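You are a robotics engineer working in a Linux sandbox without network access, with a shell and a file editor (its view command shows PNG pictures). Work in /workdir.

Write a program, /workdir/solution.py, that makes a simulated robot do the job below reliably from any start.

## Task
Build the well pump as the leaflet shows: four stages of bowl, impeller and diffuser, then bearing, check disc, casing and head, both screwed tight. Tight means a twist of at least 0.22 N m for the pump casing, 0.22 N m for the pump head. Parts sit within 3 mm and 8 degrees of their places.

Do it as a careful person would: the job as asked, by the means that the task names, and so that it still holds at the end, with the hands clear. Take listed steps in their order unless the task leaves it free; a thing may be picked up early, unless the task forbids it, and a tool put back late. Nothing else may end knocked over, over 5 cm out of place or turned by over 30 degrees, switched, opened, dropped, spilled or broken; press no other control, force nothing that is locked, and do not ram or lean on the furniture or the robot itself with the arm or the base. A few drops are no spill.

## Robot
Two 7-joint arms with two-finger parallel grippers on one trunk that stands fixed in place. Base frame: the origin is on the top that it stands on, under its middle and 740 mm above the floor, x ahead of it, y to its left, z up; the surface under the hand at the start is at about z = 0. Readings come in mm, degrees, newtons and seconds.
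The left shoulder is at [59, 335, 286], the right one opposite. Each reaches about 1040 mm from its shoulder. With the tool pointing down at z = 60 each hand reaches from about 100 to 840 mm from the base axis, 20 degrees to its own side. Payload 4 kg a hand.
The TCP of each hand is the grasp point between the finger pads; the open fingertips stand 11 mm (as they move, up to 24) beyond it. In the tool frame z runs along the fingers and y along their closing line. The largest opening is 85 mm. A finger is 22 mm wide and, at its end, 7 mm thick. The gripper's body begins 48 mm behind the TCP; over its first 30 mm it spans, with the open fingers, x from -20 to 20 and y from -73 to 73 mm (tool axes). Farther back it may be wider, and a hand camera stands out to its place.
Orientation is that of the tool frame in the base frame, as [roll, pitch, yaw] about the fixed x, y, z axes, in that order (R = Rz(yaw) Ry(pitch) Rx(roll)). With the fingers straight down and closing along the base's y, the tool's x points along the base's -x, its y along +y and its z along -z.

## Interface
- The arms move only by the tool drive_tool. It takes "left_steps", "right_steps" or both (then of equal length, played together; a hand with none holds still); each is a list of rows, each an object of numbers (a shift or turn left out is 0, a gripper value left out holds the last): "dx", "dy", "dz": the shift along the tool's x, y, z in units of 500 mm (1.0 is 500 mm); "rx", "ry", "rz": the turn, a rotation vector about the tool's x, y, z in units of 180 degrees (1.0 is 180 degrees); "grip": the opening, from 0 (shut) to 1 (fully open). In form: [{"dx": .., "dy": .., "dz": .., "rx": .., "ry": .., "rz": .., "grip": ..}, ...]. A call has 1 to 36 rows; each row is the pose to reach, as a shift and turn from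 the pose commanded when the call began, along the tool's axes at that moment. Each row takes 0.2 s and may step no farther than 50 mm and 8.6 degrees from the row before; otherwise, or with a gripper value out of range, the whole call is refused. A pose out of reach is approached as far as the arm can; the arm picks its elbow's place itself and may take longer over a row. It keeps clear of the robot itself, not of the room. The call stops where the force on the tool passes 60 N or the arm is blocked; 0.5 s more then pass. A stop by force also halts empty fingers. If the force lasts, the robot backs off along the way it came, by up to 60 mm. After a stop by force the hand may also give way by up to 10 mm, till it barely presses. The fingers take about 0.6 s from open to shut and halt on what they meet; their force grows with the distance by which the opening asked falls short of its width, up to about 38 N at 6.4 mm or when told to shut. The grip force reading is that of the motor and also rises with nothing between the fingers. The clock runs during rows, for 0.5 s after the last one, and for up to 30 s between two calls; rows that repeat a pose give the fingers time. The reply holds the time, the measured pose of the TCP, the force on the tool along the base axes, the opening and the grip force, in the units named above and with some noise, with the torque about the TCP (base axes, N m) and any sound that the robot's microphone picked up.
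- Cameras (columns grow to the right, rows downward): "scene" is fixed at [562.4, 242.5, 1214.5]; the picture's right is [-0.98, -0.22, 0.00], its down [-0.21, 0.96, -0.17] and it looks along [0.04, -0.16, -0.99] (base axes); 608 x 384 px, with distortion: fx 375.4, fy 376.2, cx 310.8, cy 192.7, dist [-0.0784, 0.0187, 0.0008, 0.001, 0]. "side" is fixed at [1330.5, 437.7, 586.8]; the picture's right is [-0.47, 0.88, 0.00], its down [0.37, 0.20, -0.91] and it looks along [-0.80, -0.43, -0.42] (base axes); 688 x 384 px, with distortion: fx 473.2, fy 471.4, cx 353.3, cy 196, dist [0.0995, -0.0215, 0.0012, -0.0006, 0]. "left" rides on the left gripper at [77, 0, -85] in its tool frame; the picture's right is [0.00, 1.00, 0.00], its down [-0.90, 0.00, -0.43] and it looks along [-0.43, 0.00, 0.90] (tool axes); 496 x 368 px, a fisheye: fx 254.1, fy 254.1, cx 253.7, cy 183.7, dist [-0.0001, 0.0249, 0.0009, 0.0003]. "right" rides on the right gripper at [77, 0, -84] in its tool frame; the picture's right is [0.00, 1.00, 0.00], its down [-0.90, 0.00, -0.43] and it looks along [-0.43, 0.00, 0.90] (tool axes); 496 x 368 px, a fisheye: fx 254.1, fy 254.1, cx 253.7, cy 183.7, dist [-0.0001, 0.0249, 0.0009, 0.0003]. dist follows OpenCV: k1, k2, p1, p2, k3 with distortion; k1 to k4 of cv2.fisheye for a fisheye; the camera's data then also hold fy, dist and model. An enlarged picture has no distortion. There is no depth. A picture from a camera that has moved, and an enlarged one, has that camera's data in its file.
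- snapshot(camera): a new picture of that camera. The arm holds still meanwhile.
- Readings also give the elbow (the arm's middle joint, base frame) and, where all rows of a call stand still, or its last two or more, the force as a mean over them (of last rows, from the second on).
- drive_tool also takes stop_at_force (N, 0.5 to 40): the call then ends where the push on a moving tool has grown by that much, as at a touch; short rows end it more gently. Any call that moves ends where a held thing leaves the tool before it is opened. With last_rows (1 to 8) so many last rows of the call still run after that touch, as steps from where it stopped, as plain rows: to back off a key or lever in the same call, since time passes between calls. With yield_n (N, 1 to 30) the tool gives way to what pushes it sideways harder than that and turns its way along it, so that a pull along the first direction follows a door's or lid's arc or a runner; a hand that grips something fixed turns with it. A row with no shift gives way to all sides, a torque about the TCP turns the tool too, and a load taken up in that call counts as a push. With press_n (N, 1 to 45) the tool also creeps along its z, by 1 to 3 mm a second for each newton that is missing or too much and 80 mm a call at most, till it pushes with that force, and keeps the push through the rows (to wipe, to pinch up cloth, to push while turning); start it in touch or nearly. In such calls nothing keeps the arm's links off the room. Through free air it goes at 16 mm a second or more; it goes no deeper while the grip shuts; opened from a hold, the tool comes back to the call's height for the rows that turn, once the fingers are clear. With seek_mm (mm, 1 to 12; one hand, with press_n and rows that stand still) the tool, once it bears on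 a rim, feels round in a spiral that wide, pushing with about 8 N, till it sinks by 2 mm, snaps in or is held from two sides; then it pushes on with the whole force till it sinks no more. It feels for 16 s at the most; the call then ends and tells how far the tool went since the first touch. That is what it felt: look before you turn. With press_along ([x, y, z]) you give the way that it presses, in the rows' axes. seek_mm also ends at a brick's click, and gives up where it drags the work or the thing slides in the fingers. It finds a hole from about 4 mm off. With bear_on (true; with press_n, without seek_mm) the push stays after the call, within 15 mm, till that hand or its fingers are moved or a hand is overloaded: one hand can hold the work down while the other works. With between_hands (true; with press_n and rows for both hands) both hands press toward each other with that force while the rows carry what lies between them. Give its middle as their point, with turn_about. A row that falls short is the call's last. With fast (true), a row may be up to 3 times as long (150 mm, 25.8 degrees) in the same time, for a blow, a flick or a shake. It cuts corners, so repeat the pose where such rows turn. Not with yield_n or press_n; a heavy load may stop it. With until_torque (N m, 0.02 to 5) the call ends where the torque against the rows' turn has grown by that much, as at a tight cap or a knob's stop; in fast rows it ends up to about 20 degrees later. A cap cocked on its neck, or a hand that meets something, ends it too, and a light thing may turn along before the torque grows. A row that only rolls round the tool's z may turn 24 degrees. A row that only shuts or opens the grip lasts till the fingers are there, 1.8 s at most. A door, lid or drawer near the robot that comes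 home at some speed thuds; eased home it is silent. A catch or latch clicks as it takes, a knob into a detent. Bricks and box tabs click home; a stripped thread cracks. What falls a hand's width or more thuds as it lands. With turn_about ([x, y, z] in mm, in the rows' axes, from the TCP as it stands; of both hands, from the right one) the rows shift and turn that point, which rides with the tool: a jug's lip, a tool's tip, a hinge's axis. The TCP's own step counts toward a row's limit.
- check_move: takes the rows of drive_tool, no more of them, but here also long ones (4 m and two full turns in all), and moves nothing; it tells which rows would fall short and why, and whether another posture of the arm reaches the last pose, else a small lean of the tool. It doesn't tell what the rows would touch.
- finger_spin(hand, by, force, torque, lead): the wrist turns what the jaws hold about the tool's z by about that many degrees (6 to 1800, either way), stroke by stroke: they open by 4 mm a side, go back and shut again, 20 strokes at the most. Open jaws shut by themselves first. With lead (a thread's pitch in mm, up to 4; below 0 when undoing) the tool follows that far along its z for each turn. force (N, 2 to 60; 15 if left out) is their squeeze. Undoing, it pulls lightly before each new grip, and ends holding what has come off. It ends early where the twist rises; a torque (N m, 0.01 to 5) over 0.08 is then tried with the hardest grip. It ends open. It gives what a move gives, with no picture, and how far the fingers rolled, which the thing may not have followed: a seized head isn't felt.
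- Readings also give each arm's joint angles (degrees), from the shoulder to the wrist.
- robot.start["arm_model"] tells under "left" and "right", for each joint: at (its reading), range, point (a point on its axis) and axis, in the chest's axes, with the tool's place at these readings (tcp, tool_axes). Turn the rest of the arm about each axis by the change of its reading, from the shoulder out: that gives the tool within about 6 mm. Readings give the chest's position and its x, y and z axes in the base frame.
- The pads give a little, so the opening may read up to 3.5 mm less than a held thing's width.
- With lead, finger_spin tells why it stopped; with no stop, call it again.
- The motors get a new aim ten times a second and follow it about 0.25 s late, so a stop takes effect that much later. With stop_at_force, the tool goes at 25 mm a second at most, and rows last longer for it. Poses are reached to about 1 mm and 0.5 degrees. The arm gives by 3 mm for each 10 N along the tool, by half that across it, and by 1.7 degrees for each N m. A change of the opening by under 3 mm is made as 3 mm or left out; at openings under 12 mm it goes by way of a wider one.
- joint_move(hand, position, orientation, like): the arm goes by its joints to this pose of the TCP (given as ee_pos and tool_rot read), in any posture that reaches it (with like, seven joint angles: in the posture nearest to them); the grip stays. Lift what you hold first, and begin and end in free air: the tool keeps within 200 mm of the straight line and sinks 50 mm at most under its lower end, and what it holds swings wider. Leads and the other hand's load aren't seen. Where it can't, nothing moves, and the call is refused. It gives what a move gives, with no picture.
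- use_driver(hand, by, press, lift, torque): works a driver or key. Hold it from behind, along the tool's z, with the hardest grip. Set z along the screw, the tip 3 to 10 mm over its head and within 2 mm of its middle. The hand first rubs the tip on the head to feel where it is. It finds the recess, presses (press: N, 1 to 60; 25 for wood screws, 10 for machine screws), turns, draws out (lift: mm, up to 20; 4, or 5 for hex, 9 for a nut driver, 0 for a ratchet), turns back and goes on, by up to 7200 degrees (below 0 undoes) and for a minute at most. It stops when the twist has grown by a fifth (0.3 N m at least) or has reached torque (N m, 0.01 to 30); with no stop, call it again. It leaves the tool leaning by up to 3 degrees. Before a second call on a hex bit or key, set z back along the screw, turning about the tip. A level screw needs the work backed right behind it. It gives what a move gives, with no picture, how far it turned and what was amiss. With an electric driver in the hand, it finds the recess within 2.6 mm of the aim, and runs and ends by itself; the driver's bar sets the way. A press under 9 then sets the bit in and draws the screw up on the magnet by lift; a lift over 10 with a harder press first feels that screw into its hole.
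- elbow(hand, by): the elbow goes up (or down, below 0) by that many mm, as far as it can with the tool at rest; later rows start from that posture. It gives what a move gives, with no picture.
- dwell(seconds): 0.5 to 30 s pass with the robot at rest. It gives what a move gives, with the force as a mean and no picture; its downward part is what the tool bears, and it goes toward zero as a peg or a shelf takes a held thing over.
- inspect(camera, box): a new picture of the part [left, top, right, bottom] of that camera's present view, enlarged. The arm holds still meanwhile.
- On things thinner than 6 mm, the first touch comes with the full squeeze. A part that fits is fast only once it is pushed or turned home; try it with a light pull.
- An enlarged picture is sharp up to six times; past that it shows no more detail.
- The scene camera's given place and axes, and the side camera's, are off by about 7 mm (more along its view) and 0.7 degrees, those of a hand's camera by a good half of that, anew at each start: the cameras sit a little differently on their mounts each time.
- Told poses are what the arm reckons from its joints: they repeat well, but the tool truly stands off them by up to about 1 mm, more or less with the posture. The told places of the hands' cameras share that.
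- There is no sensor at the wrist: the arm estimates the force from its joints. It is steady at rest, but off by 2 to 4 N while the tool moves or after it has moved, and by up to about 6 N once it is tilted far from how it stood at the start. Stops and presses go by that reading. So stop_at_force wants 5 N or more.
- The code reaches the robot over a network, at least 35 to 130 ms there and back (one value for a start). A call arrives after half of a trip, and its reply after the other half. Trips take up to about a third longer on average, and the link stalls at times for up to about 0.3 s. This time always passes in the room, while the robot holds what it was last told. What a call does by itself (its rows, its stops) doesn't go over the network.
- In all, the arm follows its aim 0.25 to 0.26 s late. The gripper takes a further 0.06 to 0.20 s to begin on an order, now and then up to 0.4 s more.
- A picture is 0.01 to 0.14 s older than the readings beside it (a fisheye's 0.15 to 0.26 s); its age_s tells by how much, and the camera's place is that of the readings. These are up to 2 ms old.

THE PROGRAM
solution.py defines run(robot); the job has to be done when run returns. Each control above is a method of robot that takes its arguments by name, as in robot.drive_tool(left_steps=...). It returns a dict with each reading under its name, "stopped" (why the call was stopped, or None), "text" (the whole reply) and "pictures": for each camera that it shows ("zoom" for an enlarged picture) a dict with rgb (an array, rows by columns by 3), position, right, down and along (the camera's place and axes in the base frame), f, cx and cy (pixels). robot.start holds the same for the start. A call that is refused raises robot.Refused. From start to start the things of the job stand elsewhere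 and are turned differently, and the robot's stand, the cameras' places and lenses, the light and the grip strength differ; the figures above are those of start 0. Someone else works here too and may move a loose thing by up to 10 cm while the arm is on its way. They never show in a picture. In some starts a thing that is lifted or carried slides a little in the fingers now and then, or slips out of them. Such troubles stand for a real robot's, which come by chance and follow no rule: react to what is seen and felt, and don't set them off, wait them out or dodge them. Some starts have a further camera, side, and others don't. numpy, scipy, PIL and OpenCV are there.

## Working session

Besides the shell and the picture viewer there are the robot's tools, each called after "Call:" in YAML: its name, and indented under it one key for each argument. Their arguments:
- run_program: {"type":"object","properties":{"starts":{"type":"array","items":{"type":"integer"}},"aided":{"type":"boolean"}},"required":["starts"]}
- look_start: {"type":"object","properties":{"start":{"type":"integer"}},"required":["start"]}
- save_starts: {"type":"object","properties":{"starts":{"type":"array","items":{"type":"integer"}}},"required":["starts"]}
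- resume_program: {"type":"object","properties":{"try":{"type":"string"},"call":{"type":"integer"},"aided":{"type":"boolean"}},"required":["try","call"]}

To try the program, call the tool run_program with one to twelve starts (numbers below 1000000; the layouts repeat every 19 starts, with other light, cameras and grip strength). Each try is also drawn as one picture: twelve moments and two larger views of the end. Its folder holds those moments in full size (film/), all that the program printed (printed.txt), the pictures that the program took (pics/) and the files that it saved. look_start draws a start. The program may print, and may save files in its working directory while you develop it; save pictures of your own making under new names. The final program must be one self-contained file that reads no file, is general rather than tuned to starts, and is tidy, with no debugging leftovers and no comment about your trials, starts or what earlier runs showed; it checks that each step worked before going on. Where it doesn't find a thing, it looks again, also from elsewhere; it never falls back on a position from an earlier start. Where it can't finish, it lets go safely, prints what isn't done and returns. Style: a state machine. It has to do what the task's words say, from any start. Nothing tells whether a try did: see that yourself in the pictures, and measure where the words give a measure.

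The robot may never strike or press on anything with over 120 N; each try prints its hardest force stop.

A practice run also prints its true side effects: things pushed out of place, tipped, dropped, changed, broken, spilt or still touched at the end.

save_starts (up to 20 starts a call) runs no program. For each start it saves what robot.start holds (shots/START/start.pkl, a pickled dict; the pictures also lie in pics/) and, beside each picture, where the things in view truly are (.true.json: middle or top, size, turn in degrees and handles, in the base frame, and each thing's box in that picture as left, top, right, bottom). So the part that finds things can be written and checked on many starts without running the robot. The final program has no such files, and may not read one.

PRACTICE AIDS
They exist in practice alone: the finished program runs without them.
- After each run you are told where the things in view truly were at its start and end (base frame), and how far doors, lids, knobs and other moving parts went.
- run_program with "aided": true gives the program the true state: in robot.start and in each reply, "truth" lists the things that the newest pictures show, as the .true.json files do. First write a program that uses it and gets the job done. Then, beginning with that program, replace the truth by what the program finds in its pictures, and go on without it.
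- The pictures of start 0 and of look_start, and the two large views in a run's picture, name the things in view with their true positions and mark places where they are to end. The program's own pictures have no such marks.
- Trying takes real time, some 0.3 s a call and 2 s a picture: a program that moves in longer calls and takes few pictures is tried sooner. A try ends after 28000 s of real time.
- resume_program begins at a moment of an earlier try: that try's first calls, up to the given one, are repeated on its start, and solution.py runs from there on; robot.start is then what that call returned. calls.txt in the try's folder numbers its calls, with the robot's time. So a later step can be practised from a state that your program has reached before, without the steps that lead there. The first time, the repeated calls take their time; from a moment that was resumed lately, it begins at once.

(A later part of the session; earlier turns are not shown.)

```bash
cd /workdir && ls && wc -l dev/*.py && cat mk.sh && cat dev/p0_kinds.py dev/p1_geom.py
```

```text
dev
dev_v1
lg
log.txt
mk.sh
pics
runs
shots
solution.py
start0
tmp
   157 dev/base.py
    15 dev/d1.py
    21 dev/d2.py
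    70 dev/dbg.py
    20 dev/e1.py
    79 dev/e10.py
    43 dev/e11.py
    28 dev/e2.py
    28 dev/e3.py
    26 dev/e4.py
    51 dev/e5.py
    47 dev/e6.py
    58 dev/e7.py
    60 dev/e8.py
    61 dev/e9.py
    76 dev/p0_kinds.py
   157 dev/p1_geom.py
    53 dev/p2_view.py
   134 dev/p3_arm.py
    37 dev/p4_room.py
   158 dev/p5_map.py
   209 dev/p6_fit.py
   286 dev/p7_plan.py
   493 dev/p8_job.py
    25 dev/x_base.py
  2392 total
#!/bin/sh
cd /workdir && python3 tmp/mk.py dev/p1_geom.py dev/p0_kinds.py dev/p2_view.py dev/p3_arm.py dev/p4_room.py dev/p5_map.py dev/p6_fit.py dev/p7_plan.py dev/p8_job.py "$@" && python3 -c "import solution" && wc -l solution.py
# ---------------------------------------------------------------- the parts

@dataclass(frozen=True)
class Kind:
    """A kind of part.  Heights count from its underside as it goes into the pump."""
    name: str
    tone: tuple          # ranges of its lightness, chroma and hue against the table
    shape: tuple         # (radius, from, to) of the cylinders that it is made of, the widest first
    circles: tuple       # (radius, height) of the edges that show from above
    width: float         # between the fingers
    hold: float          # the lowest height that the fingers reach
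    tilts: tuple         # at which it may come to rest after a fall
    marked: tuple = ()   # the radii between which only its upper face has edges

    @property
    def radius(self):
        return self.shape[0][0]

    @property
    def height(self):
        return max(top for _, _, top in self.shape)


ANY, GREY, VIVID = (-999, 999), (0, 0.13), (0.3, 9)
BOWL = Kind("bowl", ((0.07, 9), GREY, ANY), ((25, 0, 14),),
            ((24.87, 14), (22.72, 14), (21.8, 14), (8.6, 2)), 50, 1.5, (0, 20, 90), (19, 23.3))
IMPELLER = Kind("impeller", (ANY, VIVID, (-160, -90)), ((20.4, 0, 7.5), (8, 7.5, 25)),
                ((20.3, 7.5), (13.72, 7.5), (8, 25)), 16, 9, (0, 25, 127), (11, 16))
DIFFUSER = Kind("diffuser", ((-1.1, -0.25), GREY, ANY), ((25, 0, 14),),
                ((24.87, 14), (20.93, 14), (8.5, 14)), 50, 3.5, (0, 20, 90), (11, 19))
BEARING = Kind("bearing", (ANY, VIVID, (22, 50)), ((25, 0, 17),),
               ((24.83, 17), (16.9, 17), (15.8, 17), (5.1, 12)), 50, 1.5, (0, 20, 90), (14, 18.5))
DISC = Kind("check disc", (ANY, VIVID, (-20, 18)), ((15, 0, 5), (6, 5, 26)),
            ((15.05, 5), (14.5, 5), (6.02, 26), (5.45, 26)), 12, 8, (0, 25, 114))
HEAD = Kind("head", (ANY, (0.14, 9), (50, 150)), ((28, 10, 22), (25, 0, 10), (21, 22, 40)),
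            ((27, 22), (13.22, 40)), 56, 11, (0, 18, 90, 111))
CASING = Kind("casing", (ANY, (0, 0.22), ANY), ((28, 0, 136),), ((26.9, 136), (25.1, 136)), 56, 0, (0,))


@dataclass(eq=False)
class Part:
    """A loose part.  p lies under its middle, level with its lowest point; its top leans by tilt toward yaw."""
    kind: Kind
    p: np.ndarray
    yaw: float = 0.0
    tilt: float = 0.0
    score: float = 0.0
    measured: bool = False

    @property
    def is_fallen(self):
        """Whether it has to be set straight before it can be taken to the pump."""
        return self.kind is not CASING and bool(self.tilt or self.p[2])

    @property
    def axes(self):
        return tool_axes(self.yaw, 180 - self.tilt) * (-1, -1, 1)

    @property
    def underside(self):
        c, s, _ = heading(self.tilt)
        lowest = min(c * z - abs(s) * radius for radius, *ends in self.kind.shape for z in ends)
        return self.p - s * self.kind.height / 2 * heading(self.yaw) - lowest * UP

    @property
    def cylinder(self):
        axis, half = self.axes[:, 2], self.kind.height / 2
        return np.concatenate([self.underside + half * axis, axis, [self.kind.radius, half]])

    def placed(self, outline):
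        return placed(outline, self.underside, self.axes)

    def distance(self, spot):
        """How far a spot of the table is from the part's outline."""
        cylinder = self.cylinder
        return cylinder_distance(at_height(spot, cylinder[2])[None], cylinder[None])[0]
"""Builds the well pump: four stages, bearing, check disc, casing and head.

The hands work leaning, with their cameras on the upper side.  The shaft then
passes beside the palm, so each part is carried right down to its seat, and the
camera looks straight down on what is held.  Lengths are in mm, angles in degrees.
"""
from contextlib import suppress
from dataclasses import dataclass, replace
from itertools import product

import cv2
import numpy as np
from scipy.ndimage import gaussian_filter1d
from scipy.optimize import least_squares
from scipy.spatial.transform import Rotation

X, Y, UP = np.eye(3)


# ---------------------------------------------------------------- geometry

def norm(v):
    return float(np.linalg.norm(v))


def unit(v):
    return v / np.linalg.norm(v, axis=-1, keepdims=True)


def wrap(angle, period=360.0):
    return (angle + period / 2) % period - period / 2


def heading(angle):
    """The level unit vector(s) at these bearings."""
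    a = np.radians(angle)
    return np.stack([np.cos(a), np.sin(a), np.zeros_like(a)], -1)


def bearing(v):
    return float(np.degrees(np.arctan2(v[1], v[0])))


def at_height(p, z):
    return np.array([p[0], p[1], z], float)


def turn(vector):
    """The rotation matrix of a rotation vector."""
    return Rotation.from_rotvec(vector, degrees=True).as_matrix()


def turn_of(matrix):
    return Rotation.from_matrix(matrix).as_rotvec(degrees=True)


def tool_axes(az, lean):
    """Tool axes with the fingers leaning toward bearing az and the camera on that side."""
    forward, side = heading(az), heading(az - 90.0)
    c, s = np.cos(np.radians(lean)), np.sin(np.radians(lean))
    return np.column_stack([c * forward + s * UP, side, s * forward - c * UP])


@dataclass(frozen=True)
class Pose:
    """A place of the TCP; az is not wrapped, so it also tells which way the wrist is wound."""
    p: np.ndarray
    az: float
    lean: float

    @property
    def axes(self):
        return tool_axes(self.az, self.lean)

    def shifted(self, by):
        return replace(self, p=self.p + by)

    def raised_to(self, z):
        return replace(self, p=at_height(self.p, z))


def finger_tip(gap):
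    """How far the fingertips stand beyond the TCP at this opening."""
    return np.sqrt(57.0 ** 2 - (gap / 2 - 5.5) ** 2) - 32.3


def finger_drop(gap, lean):
    """How far the lowest corner of the fingers lies under the TCP."""
    c, s, _ = heading(lean)
    return 11 * abs(s) + finger_tip(gap) * c


class Chain:
    """The kinematics of one arm."""

    def __init__(self, start, side):
        model = start["arm_model"][side]
        chest, origin = np.array(start["chest axes"], float).T, np.array(start["chest position"], float)
        self.zero, self.range = np.array(model["at"]), np.array(model["range"])
        self.points = np.array(model["point"]) @ chest.T + origin
        self.axes = unit(np.array(model["axis"]) @ chest.T)
        self.skew = np.cross(np.eye(3)[None], self.axes[:, None])
        self.skew2 = self.skew @ self.skew
        self.tcp, self.tool = chest @ model["tcp"] + origin, chest @ np.array(model["tool_axes"]).T
        self.shoulder = at_height(self.points[0], self.points[1, 2])

    def forward(self, q):
        """The TCP, the tool's axes, and a point on each joint with that joint's axis."""
        a = np.radians(q - self.zero)[:, None, None]
        turns = np.eye(3) + np.sin(a) * self.skew + (1 - np.cos(a)) * self.skew2
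        r, t = np.eye(3), np.zeros(3)
        points, axes = np.empty((7, 3)), np.empty((7, 3))
        for i in range(7):
            points[i], axes[i] = r @ self.points[i] + t, r @ self.axes[i]
            r = r @ turns[i]
            t = points[i] - r @ self.points[i]
        return r @ self.tcp + t, r @ self.tool, points, axes

    def path(self, start, goal, step):
        """Evenly spaced poses after the start, up to the goal, on an arc round the shoulder."""
        ends = np.array([(norm((pose.p - self.shoulder)[:2]), bearing(pose.p - self.shoulder),
                          pose.p[2], pose.az, pose.lean) for pose in (start, goal)])
        out, swing, up, az, lean = ends[1] - ends[0]
        length = norm([out, np.radians(swing) * ends[:, 0].max(), up])
        count = int(max(1, np.ceil(length / step), np.ceil(np.hypot(az, lean) / 8)))
        return [Pose(at_height(self.shoulder + radius * heading(angle), z), az, lean)
                for radius, angle, z, az, lean in np.linspace(*ends, count + 1)[1:]]

    def follow(self, q, pose):
        """The joints after a short step to the pose, with the least joint motion; None if it fails."""
        goal = pose.axes
        for _ in range(5):
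            tcp, tool, points, axes = self.forward(q)
            error = np.concatenate([(pose.p - tcp) / 300, np.cross(tool.T, goal.T).sum(0) / 2])
            if norm(error) < 0.006:
                return q
            jacobian = np.vstack([np.cross(axes, tcp - points).T / 300, axes.T])
            q = q + np.degrees(jacobian.T @ np.linalg.solve(jacobian @ jacobian.T + 1e-4 * np.eye(6), error))
        return None

    def slack(self, q):
        """The least distance of a joint from its end; an elbow near straight counts as at its end."""
        return min((q - self.range[:, 0]).min(), (self.range[:, 1] - q).min(), q[3] - 12.0)

    def body(self, q, gap):
        """Balls [x, y, z, radius] that cover the pads (first six), the hand, the wrist and the links."""
        tcp, tool, points, _ = self.forward(q)
        tip, y = finger_tip(gap), gap / 2
        half = [(6, y + 3.5, tip - 5, 6), (-6, y + 3.5, tip - 5, 6), (0, y + 6, tip - 22, 11),
                (0, y + 14, tip - 45, 16), (0, y / 2 + 32, -46, 17), (0, 52, -68, 22), (0, 18, -70, 23),
                (45, 22, -155, 32)]
        hand = np.array([(x, s * y, z, r) for x, y, z, r in half for s in (1, -1)]
                        + [(82, 0, -96, 22), (0, 0, -112, 42), (0, 0, -155, 46), (0, 0, -205, 46),
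                           (0, 0, -255, 48), (0, 0, -309, 55)])
        hand[:, :3] = hand[:, :3] @ tool.T + tcp
        links = np.vstack([np.linspace(points[5], points[3], 6)[1:], np.linspace(points[3], self.shoulder, 7)[1:]])
        return np.vstack([hand, np.column_stack([links, [50, 50, 50, 55, 68, 55, 52, 52, 52, 55, 65]])])
```

```bash
cd /workdir && cat dev/p2_view.py dev/p3_arm.py dev/p4_room.py
```

```text
# ---------------------------------------------------------------- pictures

@dataclass(frozen=True)
class View:
    """A picture with the place, the axes (right, down, along) and the lens of its camera."""
    rgb: np.ndarray
    p: np.ndarray
    axes: np.ndarray
    focal: np.ndarray
    middle: np.ndarray
    model: str
    dist: list

    @classmethod
    def of(cls, picture):
        u, _, vt = np.linalg.svd(np.array([picture[k] for k in ("right", "down", "along")], float))
        return cls(np.asarray(picture["rgb"], np.float32), np.array(picture["position"], float), u @ vt,
                   np.array([picture["f"], picture.get("fy", picture["f"])]),
                   np.array([picture["cx"], picture["cy"]]), picture.get("model"), picture.get("dist"))

    @property
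    def size(self):
        return np.array(self.rgb.shape[1::-1])

    def corrected(self, mount):
        """The view from where the camera really sits; mount is its shift and turn in its own axes."""
        return replace(self, p=self.p + self.axes.T @ mount[:3], axes=turn(mount[3:]) @ self.axes)

    def project(self, points):
        v = (points - self.p) @ self.axes.T
        if self.model == "fisheye":
            r = np.maximum(np.hypot(v[..., 0], v[..., 1]), 1e-9)
            t = np.arctan2(r, v[..., 2])
            xy = v[..., :2] * (t / r * np.polyval([*self.dist[3::-1], 1.0], t * t))[..., None]
        else:
            xy = v[..., :2] / np.maximum(v[..., 2:], 1e-3)
            if self.model:
                k1, k2, _, _, k3 = self.dist
                xy = xy * np.polyval([k3, k2, k1, 1.0], np.minimum((xy * xy).sum(-1, keepdims=True), 2.0))
        return xy * self.focal + self.middle

    def sample(self, points):
        """The colours at a grid of points, and which of the points the picture shows."""
        pixels = self.project(points).astype(np.float32)
        shown = ((pixels >= 1) & (pixels <= self.size - 2)).all(-1)
        return cv2.remap(self.rgb, np.clip(pixels, -9, 9999), None, cv2.INTER_LINEAR), shown

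    def box_round(self, point, radius):
        """The square of the picture that holds a ball round the point."""
        half = min(max(radius / norm(point - self.p) * self.focal[0], 31), self.size[1] / 2 - 1)
        middle = np.clip(self.project(point), half, self.size - 1 - half)
        return [int(v) for v in (*(middle - half), *(middle + half))]

# ---------------------------------------------------------------- the arms

PARKED = np.array([0.0, -30.0, 0.0, 122.0, 0.0, 63.0, 0.0])


class Trouble(Exception):
    """A step did not go as intended; the job takes stock and goes on."""


class Arm:
    """One arm with its camera.  pose is what it was told; p, axes and q are what it reports."""

    def __init__(self, robot, side):
        self.robot, self.side, self.chain = robot, side, Chain(robot.start, side)
        self.read(robot.start)
        self.adopt()
        camera = View.of(robot.start["pictures"][side])
        self.camera = replace(camera, p=self.axes.T @ (camera.p - self.p), axes=camera.axes @ self.axes)
        self.mount = np.zeros(6)
        self.pump = self.shaft_yaw = None

    def read(self, reply):
        self.p = np.array(reply[self.side + "_ee_pos"], float)
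        self.axes = Rotation.from_euler("xyz", reply[self.side + "_tool_rot"], degrees=True).as_matrix()
        self.q = np.array(reply[self.side + "_joint angles"], float)
        self.force = np.array(reply[self.side + "_ft_force"], float)
        self.gap = reply[self.side + "_finger_gap"]
        return reply

    def adopt(self):
        """Takes the reported pose as the one that was told."""
        self.pose = self.pose_of(self.p, self.axes)

    def pose_of(self, p, axes):
        radial = self.radial(p)
        return Pose(p, radial + wrap(bearing(axes[:, 1]) + 90 - radial),
                    float(np.degrees(np.arctan2(axes[2, 0], -axes[2, 2]))))

    def radial(self, p):
        return bearing(p - self.chain.shoulder)

    def send(self, origin, axes, poses, gap=None, **options):
        """One call of rows that lead from the given frame to the poses."""
        rows = []
        for pose in poses:
            numbers = [*(axes.T @ (pose.p - origin) / 500), *(turn_of(axes.T @ pose.axes) / 180)]
            row = dict(zip(("dx", "dy", "dz", "rx", "ry", "rz"), map(float, numbers)))
            rows.append(row if gap is None else dict(row, grip=float(min(gap / 85, 1))))
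        return self.read(self.robot.drive_tool(**{self.side + "_steps": rows}, **options))["stopped"]

    def move(self, *goals, step=45.0, gap=None, rest=1):
        """Goes through the goals with a short rest at each."""
        poses, last = [], self.pose
        for goal in goals:
            if norm(goal.p - last.p) + abs(goal.az - last.az) + abs(goal.lean - last.lean) > 0.01:
                poses += self.chain.path(last, goal, step) + [goal]
            last = goal
        poses += [last] * (rest - 1)
        for first in range(0, len(poses), 36):
            rows = poses[first:first + 36]
            stopped = self.send(self.pose.p, self.pose.axes, rows, gap)
            self.pose = rows[-1]
            if stopped or norm(self.p - self.pose.p) > 15 or norm(turn_of(self.axes.T @ self.pose.axes)) > 4:
                self.adopt()
                raise Trouble(stopped or f"the {self.side} hand fell short")

    def settle(self, tolerance=0.4):
        """Trims away what is left between the reported pose and the one that was told."""
        for _ in range(3):
            shift, swing = self.pose.p - self.p, turn_of(self.pose.axes @ self.axes.T)
            if norm(shift) < tolerance and norm(swing) < tolerance:
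                return
            self.send(self.pose.p - 0.7 * shift, turn(-0.7 * swing) @ self.pose.axes, [self.pose])

    def feel(self, shift, force, step):
        """Goes by the shift until the push has grown by the force; tells whether it met something."""
        start, goal = self.pose, self.pose.shifted(shift)
        poses = self.chain.path(start, goal, step)
        for first in range(0, len(poses), 36):
            rows = poses[first:first + 36]
            stopped = self.send(self.pose.p, self.pose.axes, rows, stop_at_force=force)
            if stopped and "as was asked" not in stopped:
                self.adopt()
                raise Trouble(stopped)
            if stopped:
                self.pose = start.shifted(shift * ((self.p - start.p) @ shift) / (shift @ shift))
                return True
            self.pose = rows[-1]
        return False

    def grip(self, gap):
        self.send(self.pose.p, self.pose.axes, [self.pose], gap)

    def spin(self, **options):
        reply = self.read(self.robot.finger_spin(hand=self.side, **options))
        self.adopt()
        return reply

    @property
    def is_parked(self):
        return np.abs(self.q - PARKED).max() < 20

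    def park(self):
        """Lifts the empty hand and folds the arm away in front of its shoulder."""
        if self.is_parked:
            return
        if self.p[2] < 320:
            self.move(self.pose.raised_to(330))
        tcp, tool, _, _ = self.chain.forward(PARKED)
        angles = Rotation.from_matrix(tool).as_euler("xyz", degrees=True)
        self.read(self.robot.joint_move(hand=self.side, position=tcp.tolist(), orientation=angles.tolist(),
                                        like=PARKED.tolist()))
        self.adopt()

    def over(self, point, height, az, lean):
        """The pose that puts the camera at this height straight above the point."""
        return Pose(at_height(point, height) - tool_axes(az, lean) @ self.camera.corrected(self.mount).p, az, lean)

    def lookout(self, part, az):
        """The pose for a close look at a part, however it lies."""
        if part.kind is CASING:
            return self.over(part.p, 320, az, 20)
        return self.over(part.p, 250, az, 30)

    def look(self, point=None, radius=None):
        """A picture from the hand's camera; enlarged round the point if one is given."""
        if point is None:
            picture = self.robot.snapshot(camera=self.side)["pictures"][self.side]
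        else:
            now = replace(self.camera, p=self.p + self.axes @ self.camera.p, axes=self.camera.axes @ self.axes.T)
            box = now.corrected(self.mount).box_round(point, radius)
            picture = self.robot.inspect(camera=self.side, box=box)["pictures"]["zoom"]
        return View.of(picture).corrected(self.mount)



# ---------------------------------------------------------------- the room

LEAFLET_WIDTH, LEAFLET_HEIGHT, LEAFLET_LEAN, WALL_BEHIND_LEAFLET = 430.0, 255.0, 34.0, 205.0


@dataclass
class Leaflet:
    """The middle of the leaflet's lower edge, and the level directions into it and into the wall."""
    foot: np.ndarray
    back: np.ndarray
    wall: np.ndarray

    def distance(self, points):
        """How far the points are from the leaflet and from the wall behind it."""
        v = points - self.foot
        depth, across = v @ self.back, np.abs(v @ np.cross(UP, self.back))
        slope = np.radians(LEAFLET_LEAN)
        card = np.max([v[..., 2] * np.sin(slope) - depth * np.cos(slope), across - LEAFLET_WIDTH / 2,
                       v[..., 2] - LEAFLET_HEIGHT, -depth], axis=0)
        return np.minimum(card, WALL_BEHIND_LEAFLET - v @ self.wall)


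def upright(p, radius, height):
    """A cylinder [middle, axis, radius, half length] that stands on the table."""
    return np.concatenate([at_height(p, height / 2), UP, [radius, height / 2]])


def cylinder_distance(points, cylinders):
    """The distance of each point from the nearest cylinder."""
    v = points[:, None] - cylinders[:, :3]
    along = (v * cylinders[:, 3:6]).sum(-1)
    out = np.sqrt(np.maximum((v * v).sum(-1) - along ** 2, 0)) - cylinders[:, 6]
    beyond = np.abs(along) - cylinders[:, 7]
    outside = np.hypot(np.maximum(out, 0), np.maximum(beyond, 0))
    return (outside + np.minimum(np.maximum(out, beyond), 0)).min(1)
```

```bash
cd /workdir && cat dev/p5_map.py dev/p6_fit.py
```

```text
# ---------------------------------------------------------------- finding things on the table

class TableMap:
    """A square of a picture laid flat on the table, in tones against the table's own colour."""

    def __init__(self, view, middle, reach, balls, leaflet=None, cell=2.0):
        steps = np.arange(-reach, reach + 1, cell)
        self.view, self.cell = view, cell
        self.points = at_height(middle, 10) + np.stack(np.meshgrid(steps, steps, [0], indexing="ij"), -1)[:, :, 0]
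        self.colours, self.shown = view.sample(self.points)
        rays = unit(self.points - view.p)
        self.shown &= rays[..., 2] < -0.68
        for ball in balls:
            v = ball[:3] - view.p
            if norm(v) > ball[3] + 20:
                self.shown &= rays @ v < np.sqrt(v @ v - ball[3] ** 2)
        for height in np.arange(0, min(view.p[2], 260), 40) if leaflet else ():
            self.shown &= leaflet.distance(view.p + rays * ((height - view.p[2]) / rays[..., 2:])) > 8
        table = np.median(self.colours[self.shown], 0) if self.shown.any() else np.zeros(3)
        filled = np.where(self.shown[..., None], self.colours, table).astype(np.uint8)
        local, close = (cv2.resize(cv2.medianBlur(filled[::5, ::5].copy(), size), self.shown.shape) for size in (21, 11))
        cast = tones(local, 128.0)[..., 1:]
        self.shown &= np.abs(cast - 0.05).max(2) < 0.2
        if self.shown.any():
            self.shown &= np.abs(cast - np.median(cast[self.shown], 0)).max(2) < 0.1
        self.broad_tone = tones(self.colours, local)
        self.tone = np.dstack([tones(self.colours, close)[..., 0], self.broad_tone[..., 1:]])

    def like(self, ranges, broad=False):
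        """Where lightness, chroma and hue lie within the ranges; lightness against the near or the broad surroundings."""
        light, red, yellow = np.moveaxis(self.broad_tone if broad else self.tone, -1, 0)
        values = light, np.hypot(red, yellow), np.degrees(np.arctan2(yellow, red))
        return np.all([between(v, *limits) for v, limits in zip(values, ranges)], 0) & self.shown

    def match(self, mask, size, inside, around):
        """By how much the mask fills one shape more than another; both are functions of x and y."""
        steps = np.arange(-np.ceil(size / self.cell), np.ceil(size / self.cell) + 1) * self.cell
        x, y = np.meshgrid(steps, steps, indexing="ij")
        kernel = inside(x, y) / inside(x, y).sum() - around(x, y) / around(x, y).sum()
        return cv2.filter2D(mask.astype(np.float32), -1, kernel, borderType=cv2.BORDER_CONSTANT)

    def match_turned(self, mask, size, inside, around, yaws, where=lambda yaw: 1):
        """The best match of shapes that may be turned: its score, place and yaw."""
        best = (-1.0, None, None)
        for yaw in yaws:
            c, s, _ = heading(yaw)
            score = self.match(mask(yaw), size, *(lambda x, y, f=f: f(c * x + s * y, c * y - s * x) for f in (inside, around)))
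            score *= where(yaw)
            if score.max() > best[0]:
                best = score.max(), self.points.reshape(-1, 3)[score.argmax()], float(yaw)
        return best

    def foot(self, point, height):
        """The spot under a thing that shows at this point of the map and has its middle at this height."""
        return (self.view.p + (point - self.view.p) * (self.view.p[2] - height) / (self.view.p[2] - 10)) * (1, 1, 0)

    def near(self, p, radius):
        return np.linalg.norm(self.points[..., :2] - p[:2], axis=2) < radius

    def bare(self, part):
        """Whether the map shows nothing but table where the part was."""
        radius = part.kind.radius + 10
        tone = self.tone[self.near(part.p, radius) & self.shown]
        if len(tone) < 2.9 * (radius / self.cell) ** 2:
            return False
        return np.percentile(np.abs(tone - np.median(tone, 0)).max(1), 92) < 0.07 and abs(tone[:, 0].mean()) < 0.3

    def stands_out(self, point, radius):
        """The contrast against the table that a round part's rim reaches on nearly all sides."""
        radii = radius + np.array([-8, -6, -4, -2, 0, 2, 8, 11, 14])
        cells = (point - self.points[0, 0] + heading(np.arange(0.0, 360, 10))[:, None] * radii[:, None]) / self.cell
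        cells = cells[..., 1::-1].astype(np.float32)
        shown = cv2.remap(self.shown.astype(np.uint8), cells, None, cv2.INTER_NEAREST)[:, :7].all(1)
        if shown.mean() < 0.65:
            return 0.0
        tone = cv2.remap(self.tone, cells, None, cv2.INTER_LINEAR)[shown]
        face = np.median(tone[:, :4], (0, 1))
        along = tone @ face / max(norm(face), 1e-6)
        return np.percentile(along[:, :6].max(1) - np.maximum(along[:, 6:].min(1), 0), 12) / max(norm(face), 0.2)

    def casing(self):
        """The lying casing, if any: a patch of its size whose shading runs in straight bands."""
        light = cv2.GaussianBlur(tones(self.colours, 128.0)[..., 0], (0, 0), 0.8)
        grey = cv2.erode(self.like(CASING.tone).astype(np.uint8), np.ones((3, 3)))
        slope = np.stack([*np.gradient(light), 0 * light], -1)

        def bands(yaw):
            return grey * np.clip((np.abs(slope @ heading(yaw + 90)) - 3 * np.abs(slope @ heading(yaw))) / 0.02, 0, 1)

        score, point, yaw = self.match_turned(bands, 110, lambda x, y: outside(x, y, 62, 30) < 0,
                                              lambda x, y: between(outside(x, y, 68, 28), 10, 30), range(0, 180, 6))
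        return [Part(CASING, self.foot(point, 28), yaw, 90, score)] if score > 0.3 else []

    def parts(self):
        """The loose parts in view; the kinds that are surest to tell claim their spots first."""
        found = []
        for kind in (IMPELLER, DISC, BEARING, HEAD, CASING, DIFFUSER, BOWL):
            if kind is CASING:
                found += self.casing()
                continue
            r = kind.radius
            score = self.match(self.like(kind.tone), r + 20, lambda x, y: between(np.hypot(x, y), 0.45 * r, r),
                               lambda x, y: between(np.hypot(x, y), r + 8, r + 18))
            while score.max() > 0.45:
                point = self.points.reshape(-1, 3)[score.argmax()]
                part = Part(kind, self.foot(point, 0.6 * kind.height), score=score.max())
                if all(other.distance(part.p) > 15 for other in found) and self.stands_out(point, r) > 0.36:
                    found.append(part)
                score[self.near(point, 2 * r)] = 0
        return found

    def traces(self, kind, known):
        """Patches of the kind's tone outside the known cylinders: maybe such a part, in an unusual posture."""
        mask = self.like(kind.tone, broad=True)
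        if kind is CASING:
            mask &= np.abs(self.broad_tone[..., 0]) > 0.2
        mask = cv2.morphologyEx(mask.astype(np.uint8), cv2.MORPH_OPEN, np.ones((3, 3))) > 0
        for height in (10, 25):
            mask[mask] = cylinder_distance(self.foot(self.points[mask], height) + height * UP, known) > 6
        r, found = kind.radius, []
        score = self.match(mask, r + 30, lambda x, y: np.hypot(x, y) < r, lambda x, y: between(np.hypot(x, y), r + 15, r + 28))
        while score.max() > 0.2 and len(found) < 2:
            point = self.points.reshape(-1, 3)[score.argmax()]
            found.append(Part(kind, self.foot(point, 0.6 * kind.height), score=score.max() / 3))
            score[self.near(point, 3 * r)] = 0
        return found

    def plate(self):
        """The green plate with the brass base on it: score, place and yaw."""
        green = self.like((ANY, (0.15, 9), (130, 180))) | self.like((ANY, (0.15, 9), (-180, -160)))
        return self.match_turned(lambda yaw: green, 110, lambda x, y: (outside(x, y, 60, 50) < 0) & (np.hypot(x, y) > 32),
                                 lambda x, y: between(outside(x, y, 60, 50), 5, 20), range(0, 180, 6))

    def leaflet(self, pump, plate_yaw):
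        """The leaflet, from the edge of its paper that faces the pump; the wall is square to the plate."""
        table = np.median(self.colours[self.near(pump, 300)], 0)
        tone = tones(self.colours, table)
        paper = (tone[..., 0] > 0.15) & (np.abs(tone[..., 1:]) < 0.12).all(2)
        half = LEAFLET_WIDTH / 2
        score, point, yaw = self.match_turned(
            lambda yaw: paper, half + 50, lambda x, y: outside(x - 25, y, 25, half) < 0,
            lambda x, y: between(outside(x - 25, y, 25, half), 0, 30) & (x < 30), range(0, 360, 3),
            where=lambda yaw: (self.points - pump) @ heading(yaw) > 120)
        return score, Leaflet(self.foot(point, 0), heading(yaw), heading(yaw + wrap(plate_yaw - yaw, 90)))


def tones(colours, table):
    r, g, b = np.moveaxis((colours + 8.0) / (table + 8.0), -1, 0)
    light = (r + g + b) / 3
    return np.stack([np.log(light), (r - g) / light, (g - b) / light], -1).astype(np.float32)


def between(x, low, high):
    return (x >= low) & (x <= high)


def outside(x, y, half_x, half_y):
    return np.maximum(np.abs(x) - half_x, np.abs(y) - half_y)
# ---------------------------------------------------------------- fitting outlines to close-up pictures
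# An outline is an array of points (n, 2, 3): each place with the direction across the edge there.

def circle(radius, height, count=60):
    normals = heading(np.arange(count) * 360 / count)
    return np.stack([radius * normals + height * UP, normals], 1)


def polygon(distances, half_lengths, height, count):
    """The sides of a polygon, the first facing along x."""
    sides = []
    for i, (distance, half) in enumerate(zip(distances, half_lengths)):
        normal = heading(i * 360 / len(distances))
        points = distance * normal + height * UP + np.linspace(-half, half, count)[:, None] * np.cross(UP, normal)
        sides.append(np.stack([points, 0 * points + normal], 1))
    return np.vstack(sides)


def hexagon(across, height):
    return polygon([across / 2] * 6, [0.21 * across] * 6, height, 7)


def placed(outline, p, axes):
    return outline @ axes.T + np.stack([p, np.zeros(3)])


def edge_strength(view, outline, offsets, blur, light=1.0):
    """How fast the colour changes across each point of the outline, at these offsets from it."""
    colours, shown = view.sample(outline[:, :1] + outline[:, 1:] * offsets[:, None])
    step = offsets[1] - offsets[0]
    slope = gaussian_filter1d(tones(colours, 128.0) * (light, 1, 1), blur / step, axis=1, order=1) / step
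    return np.linalg.norm(slope, axis=2) * shown.all(1)[:, None]


def fit_outlines(scene, x, expected, spread, reaches, light=1.0):
    """Adjusts x until the outlines lie on the nearest edges; scene(x) gives (view, outline) pairs.

    Returns x, which keeps to the expected values within their spread, and the share of the points that fit.
    """
    for reach in reaches:
        offsets, marks = np.linspace(-1.5 * reach, 1.5 * reach, 61), []
        for view, outline in scene(x):
            strength = edge_strength(view, outline, offsets, max(0.2, reach / 8), light)
            best = (strength * np.exp(-0.5 * (offsets / reach) ** 2))[:, 1:-1].argmax(1) + 1
            left, peak, right = (strength[np.arange(len(best)), best + i] for i in (-1, 0, 1))
            found = offsets[best] + 0.025 * reach * np.clip((left - right) / (left - 2 * peak + right - 1e-9), -1, 1)
            points, normals = outline[:, 0], outline[:, 1]
            pixels = view.project(points + normals * found[:, None])
            across = view.project(points + normals * (found[:, None] + 1)) - pixels
            marks.append((pixels, across / (across ** 2).sum(1, keepdims=True), peak > 0.02))

        def misses(x):
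            return np.concatenate([((view.project(outline[:, 0]) - pixels) * across).sum(1)[seen]
                                   for (view, outline), (pixels, across, seen) in zip(scene(x), marks)])

        def residuals(x):
            miss = misses(x) * 4 / reach
            return np.concatenate([miss / np.sqrt(1 + miss ** 2) * np.sqrt(60 / max(len(miss), 60)),
                                   (x - expected) / spread])

        x = least_squares(residuals, x, method="lm", max_nfev=150).x
    return x, (np.abs(misses(x)) < reach / 2).sum() / sum(len(seen) for _, _, seen in marks)


def contrast(view, outlines, width):
    """For each point of the outlines, how clearly the colours differ this far to its two sides (0 to 1)."""
    inner, outer = (tones(view.sample(outlines[:, :, 0] + outlines[:, :, 1] * side)[0], 128.0)
                    for side in (-width, width))
    return np.minimum(np.linalg.norm(inner - outer, axis=2) / 0.2, 1)


def grid(step, *reaches):
    """Shifts that fill a box; each reach is a vector from its middle to one of its faces."""
    shares = np.meshgrid(*[np.linspace(-1, 1, 2 * int(np.ceil(norm(reach) / step)) + 1) for reach in reaches])
    return np.stack(shares, -1).reshape(-1, len(reaches)) @ np.array(reaches, float)


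def shifted(outline, shifts):
    return outline + np.stack([shifts, 0 * shifts], 1)[:, None]


def fit_round(view, kind, p, axes, shifts, spread, gap=np.inf):
    """A part near the given frame, tried at the shifts: its place, its axes and the share of its edges that fit.

    spread tells how far it may be off along its three axes and tilted about the first two.
    Fingers that stand a gap apart along the second axis hide what lies beyond them.
    """
    outline = np.vstack([circle(*edge) for edge in kind.circles])
    if kind is CASING:
        outline = np.vstack([outline, flanks((view.p - p) @ axes)])
    outline = outline[np.abs(outline[:, 0, 1]) < gap / 2]
    first = shifts[contrast(view, shifted(placed(outline, p, axes), shifts), 0.5).sum(1).argmax()] @ axes

    def frame(x):
        return p + axes @ x[:3], axes @ turn([x[3], x[4], 0])

    x, share = fit_outlines(lambda x: [(view, placed(outline, *frame(x)))], np.append(first, [0, 0]),
                            np.zeros(5), np.array(spread), (1.0, 0.7, 0.5))
    return *frame(x), share


def bore_twist(view, p, axes):
    """How the impeller's hexagonal bore is turned in its frame, from the directions of the edges round it."""
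    x, y = np.meshgrid(*[np.arange(-6, 6, 0.1)] * 2, indexing="ij")
    colours, _ = view.sample(p + np.dstack([x, y, 0 * x + IMPELLER.height]) @ axes.T)
    along_x, along_y = np.gradient(cv2.GaussianBlur(tones(colours, 128.0), (0, 0), 2.0), axis=(0, 1))
    slope = along_x + 1j * along_y
    on_rim = between(np.abs((slope.conj() * (x + 1j * y)[..., None]).real) / (np.abs(slope) + 1e-9), 3.7, 4.9)
    votes = np.minimum(np.abs(slope), 0.05) * on_rim * (np.hypot(x, y) < 5.5)[..., None] * np.exp(6j * np.angle(slope))
    return float(np.degrees(np.angle(votes.sum())) / 6)


def flanks(eye):
    """The two sides of the upright casing as they show from this point."""
    normals = heading(bearing(eye) + np.array([1, -1]) * np.degrees(np.arccos(27.6 / max(norm(eye[:2]), 28))))
    return np.array([(27.6 * normal + z * UP, normal) for normal in normals for z in np.linspace(88, 128, 30)])


def fit_lying_casing(view, part):
    """The casing as it shows from above if it lies on the table."""
    arc = np.radians(np.linspace(-65, 65, 20))
    ends = [((68 * s, 28 * np.sin(a), 28 + 28 * np.cos(a)), (s, 0, 0)) for s in (1, -1) for a in arc]
    sides = [((x, 27.9 * s, 31), (0, s, 0)) for s in (1, -1) for x in np.linspace(-62, 62, 20)]
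    outline = np.array(ends + sides)
    shifts = grid(2.0, 26 * heading(part.yaw), 14 * heading(part.yaw + 90))
    tries = np.array([(*(part.p + shift)[:2], part.yaw + t) for t in range(-8, 9, 2) for shift in shifts])
    outlines = np.vstack([shifted(placed(outline, part.p, turn((part.yaw + t) * UP)), shifts) for t in range(-8, 9, 2)])
    x = tries[contrast(view, outlines, 1.2).sum(1).argmax()]
    x, share = fit_outlines(lambda x: [(view, placed(outline, at_height(x, 0), turn(x[2] * UP)))], x, x,
                            np.full(3, 5.0), (2.5, 1.5))
    return Part(CASING, at_height(x, 0), x[2], 90, share)


def silhouette(part, eye):
    """The edges of the part's cylinders that show from this point."""
    eye, edges = (eye - part.underside) @ part.axes, []
    for radius, low, high in part.kind.shape:
        edges += [(point, np.cross(UP, normal)) for z in (low, high) for point, normal in circle(radius, z, int(2 * radius))]
        if norm(eye[:2]) > radius:
            sides = heading(bearing(eye) + np.array([1, -1]) * np.degrees(np.arccos(radius / norm(eye[:2]))))
            edges += [(radius * side + z * UP, UP) for side in sides for z in np.arange(low + 1.5, high, 3)]
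    points, tangents = np.moveaxis(np.array(edges), 1, 0)
    rays = unit(eye - points)
    steps = points[:, None] + rays[:, None] * np.arange(1, 40, 3)[:, None]
    solid = np.array([upright((0, 0), radius, high - low) + low * np.eye(8)[2] for radius, low, high in part.kind.shape])
    shown = cylinder_distance(steps.reshape(-1, 3), solid).reshape(len(points), -1).min(1) > -0.05
    return np.stack([points, unit(np.cross(tangents, rays))], 1)[shown]


def fit_tilted(view, part, shifts):
    """The part at about its tilt, tried at the shifts and all yaws; scored by the share of its edges that show."""
    kind, tries, is_level = part.kind, [], part.tilt % 180 == 0
    for yaw in range(0, 1 if is_level else 360, 15):
        guess = replace(part, yaw=yaw)
        scores = contrast(view, shifted(guess.placed(silhouette(guess, view.p)), shifts), 2.0).mean(1)
        tries.append((scores.max(), *(part.p + shifts[scores.argmax()]), yaw, part.tilt))
    x = expected = np.array(max(tries)[1:])
    for reach in (3.0, 2.0, 1.2):
        outline = silhouette(Part(kind, x[:3], *x[3:]), view.p)
        x, _ = fit_outlines(lambda x: [(view, Part(kind, x[:3], *x[3:]).placed(outline))], x, expected,
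                            np.array([20, 20, 6, 30, 0.05 if is_level else 10]), (reach,))
    part = Part(kind, x[:3], *x[3:])
    return replace(part, score=contrast(view, part.placed(outline)[None], 0.6).mean())


def fit_posture(view, part):
    """Where and how the part lies, with the share of its edges that fit as its score.

    One that is nearly level counts as level, and as raised if it leans on something.
    """
    kind, spot = part.kind, at_height(part.p, 0)
    if kind is CASING:
        fits, reach = [fit_lying_casing(view, part)], 60
    else:
        p, _, share = fit_round(view, kind, spot, np.eye(3), grid(0.7, 18 * X, 18 * Y), (20, 20, 0.05, 0.05, 0.05))
        fits, reach = [Part(kind, at_height(p, 0), score=share)], 18
    if fits[0].score < 0.85:
        fits += [fit_tilted(view, Part(kind, spot, 0.0, tilt), grid(2.0, reach * X, reach * Y)) for tilt in kind.tilts]
    best = max(fits, key=lambda fit: fit.score + (0.05 if fit is fits[0] else 0))
    if abs(best.tilt) < 45:
        upturned = bool(kind.marked) and not shows_top(view, best)
        best = replace(best, p=at_height(best.p, best.cylinder[2] - kind.height / 2), tilt=180 * upturned)
    elif len(kind.shape) == 1 and abs(wrap(best.yaw - part.yaw)) > 90:
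        best = replace(best, yaw=best.yaw + 180, tilt=180 - best.tilt)
    return replace(best, p=at_height(best.p, best.p[2] if best.p[2] > 4.5 else 0), measured=True)


def shows_top(view, part):
    """Whether the face that looks up is the part's upper one, which is not plain."""
    x, y = np.meshgrid(*[np.arange(-25, 25, 0.25)] * 2)
    colours, _ = view.sample(part.underside + np.dstack([x, y, 0 * x + part.kind.circles[0][1]]) @ part.axes.T)
    slope = np.gradient(cv2.GaussianBlur(tones(colours, 128.0), (0, 0), 1.2), 0.25, axis=(0, 1))
    return np.percentile(np.linalg.norm(slope, axis=(0, 3))[between(np.hypot(x, y), *part.kind.marked)], 85) > 0.1


PLATE = polygon([60, 50, 60, 50], [42, 52, 42, 52], 5.6, 20)
BRASS, SHAFT = circle(28.05, 54.5), hexagon(8, 172.7)


def calibrate(views, pump, yaw):
    """From views above the bare base: the camera's mount, the pump's place and turn, and the share that fits."""
    x = expected = np.array([0, 0, 0, 0, 0, 0, pump[0], pump[1], yaw], float)
    for outline, reaches in ((PLATE, (14, 8, 4)), (np.vstack([PLATE, BRASS]), (3, 2)),
                             (np.vstack([PLATE, BRASS, SHAFT]), (1.5, 1, 0.7))):
        def scene(x, outline=outline):
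            return [(view.corrected(x[:6]), placed(outline, at_height(x[6:], 0), turn(x[8] * UP))) for view in views]

        x, share = fit_outlines(scene, x, expected, np.array([6, 6, 6, 0.6, 0.6, 0.6, 50, 50, 50]), reaches, light=0.3)
    return x[:6], at_height(x[6:], 0), x[8], share
```

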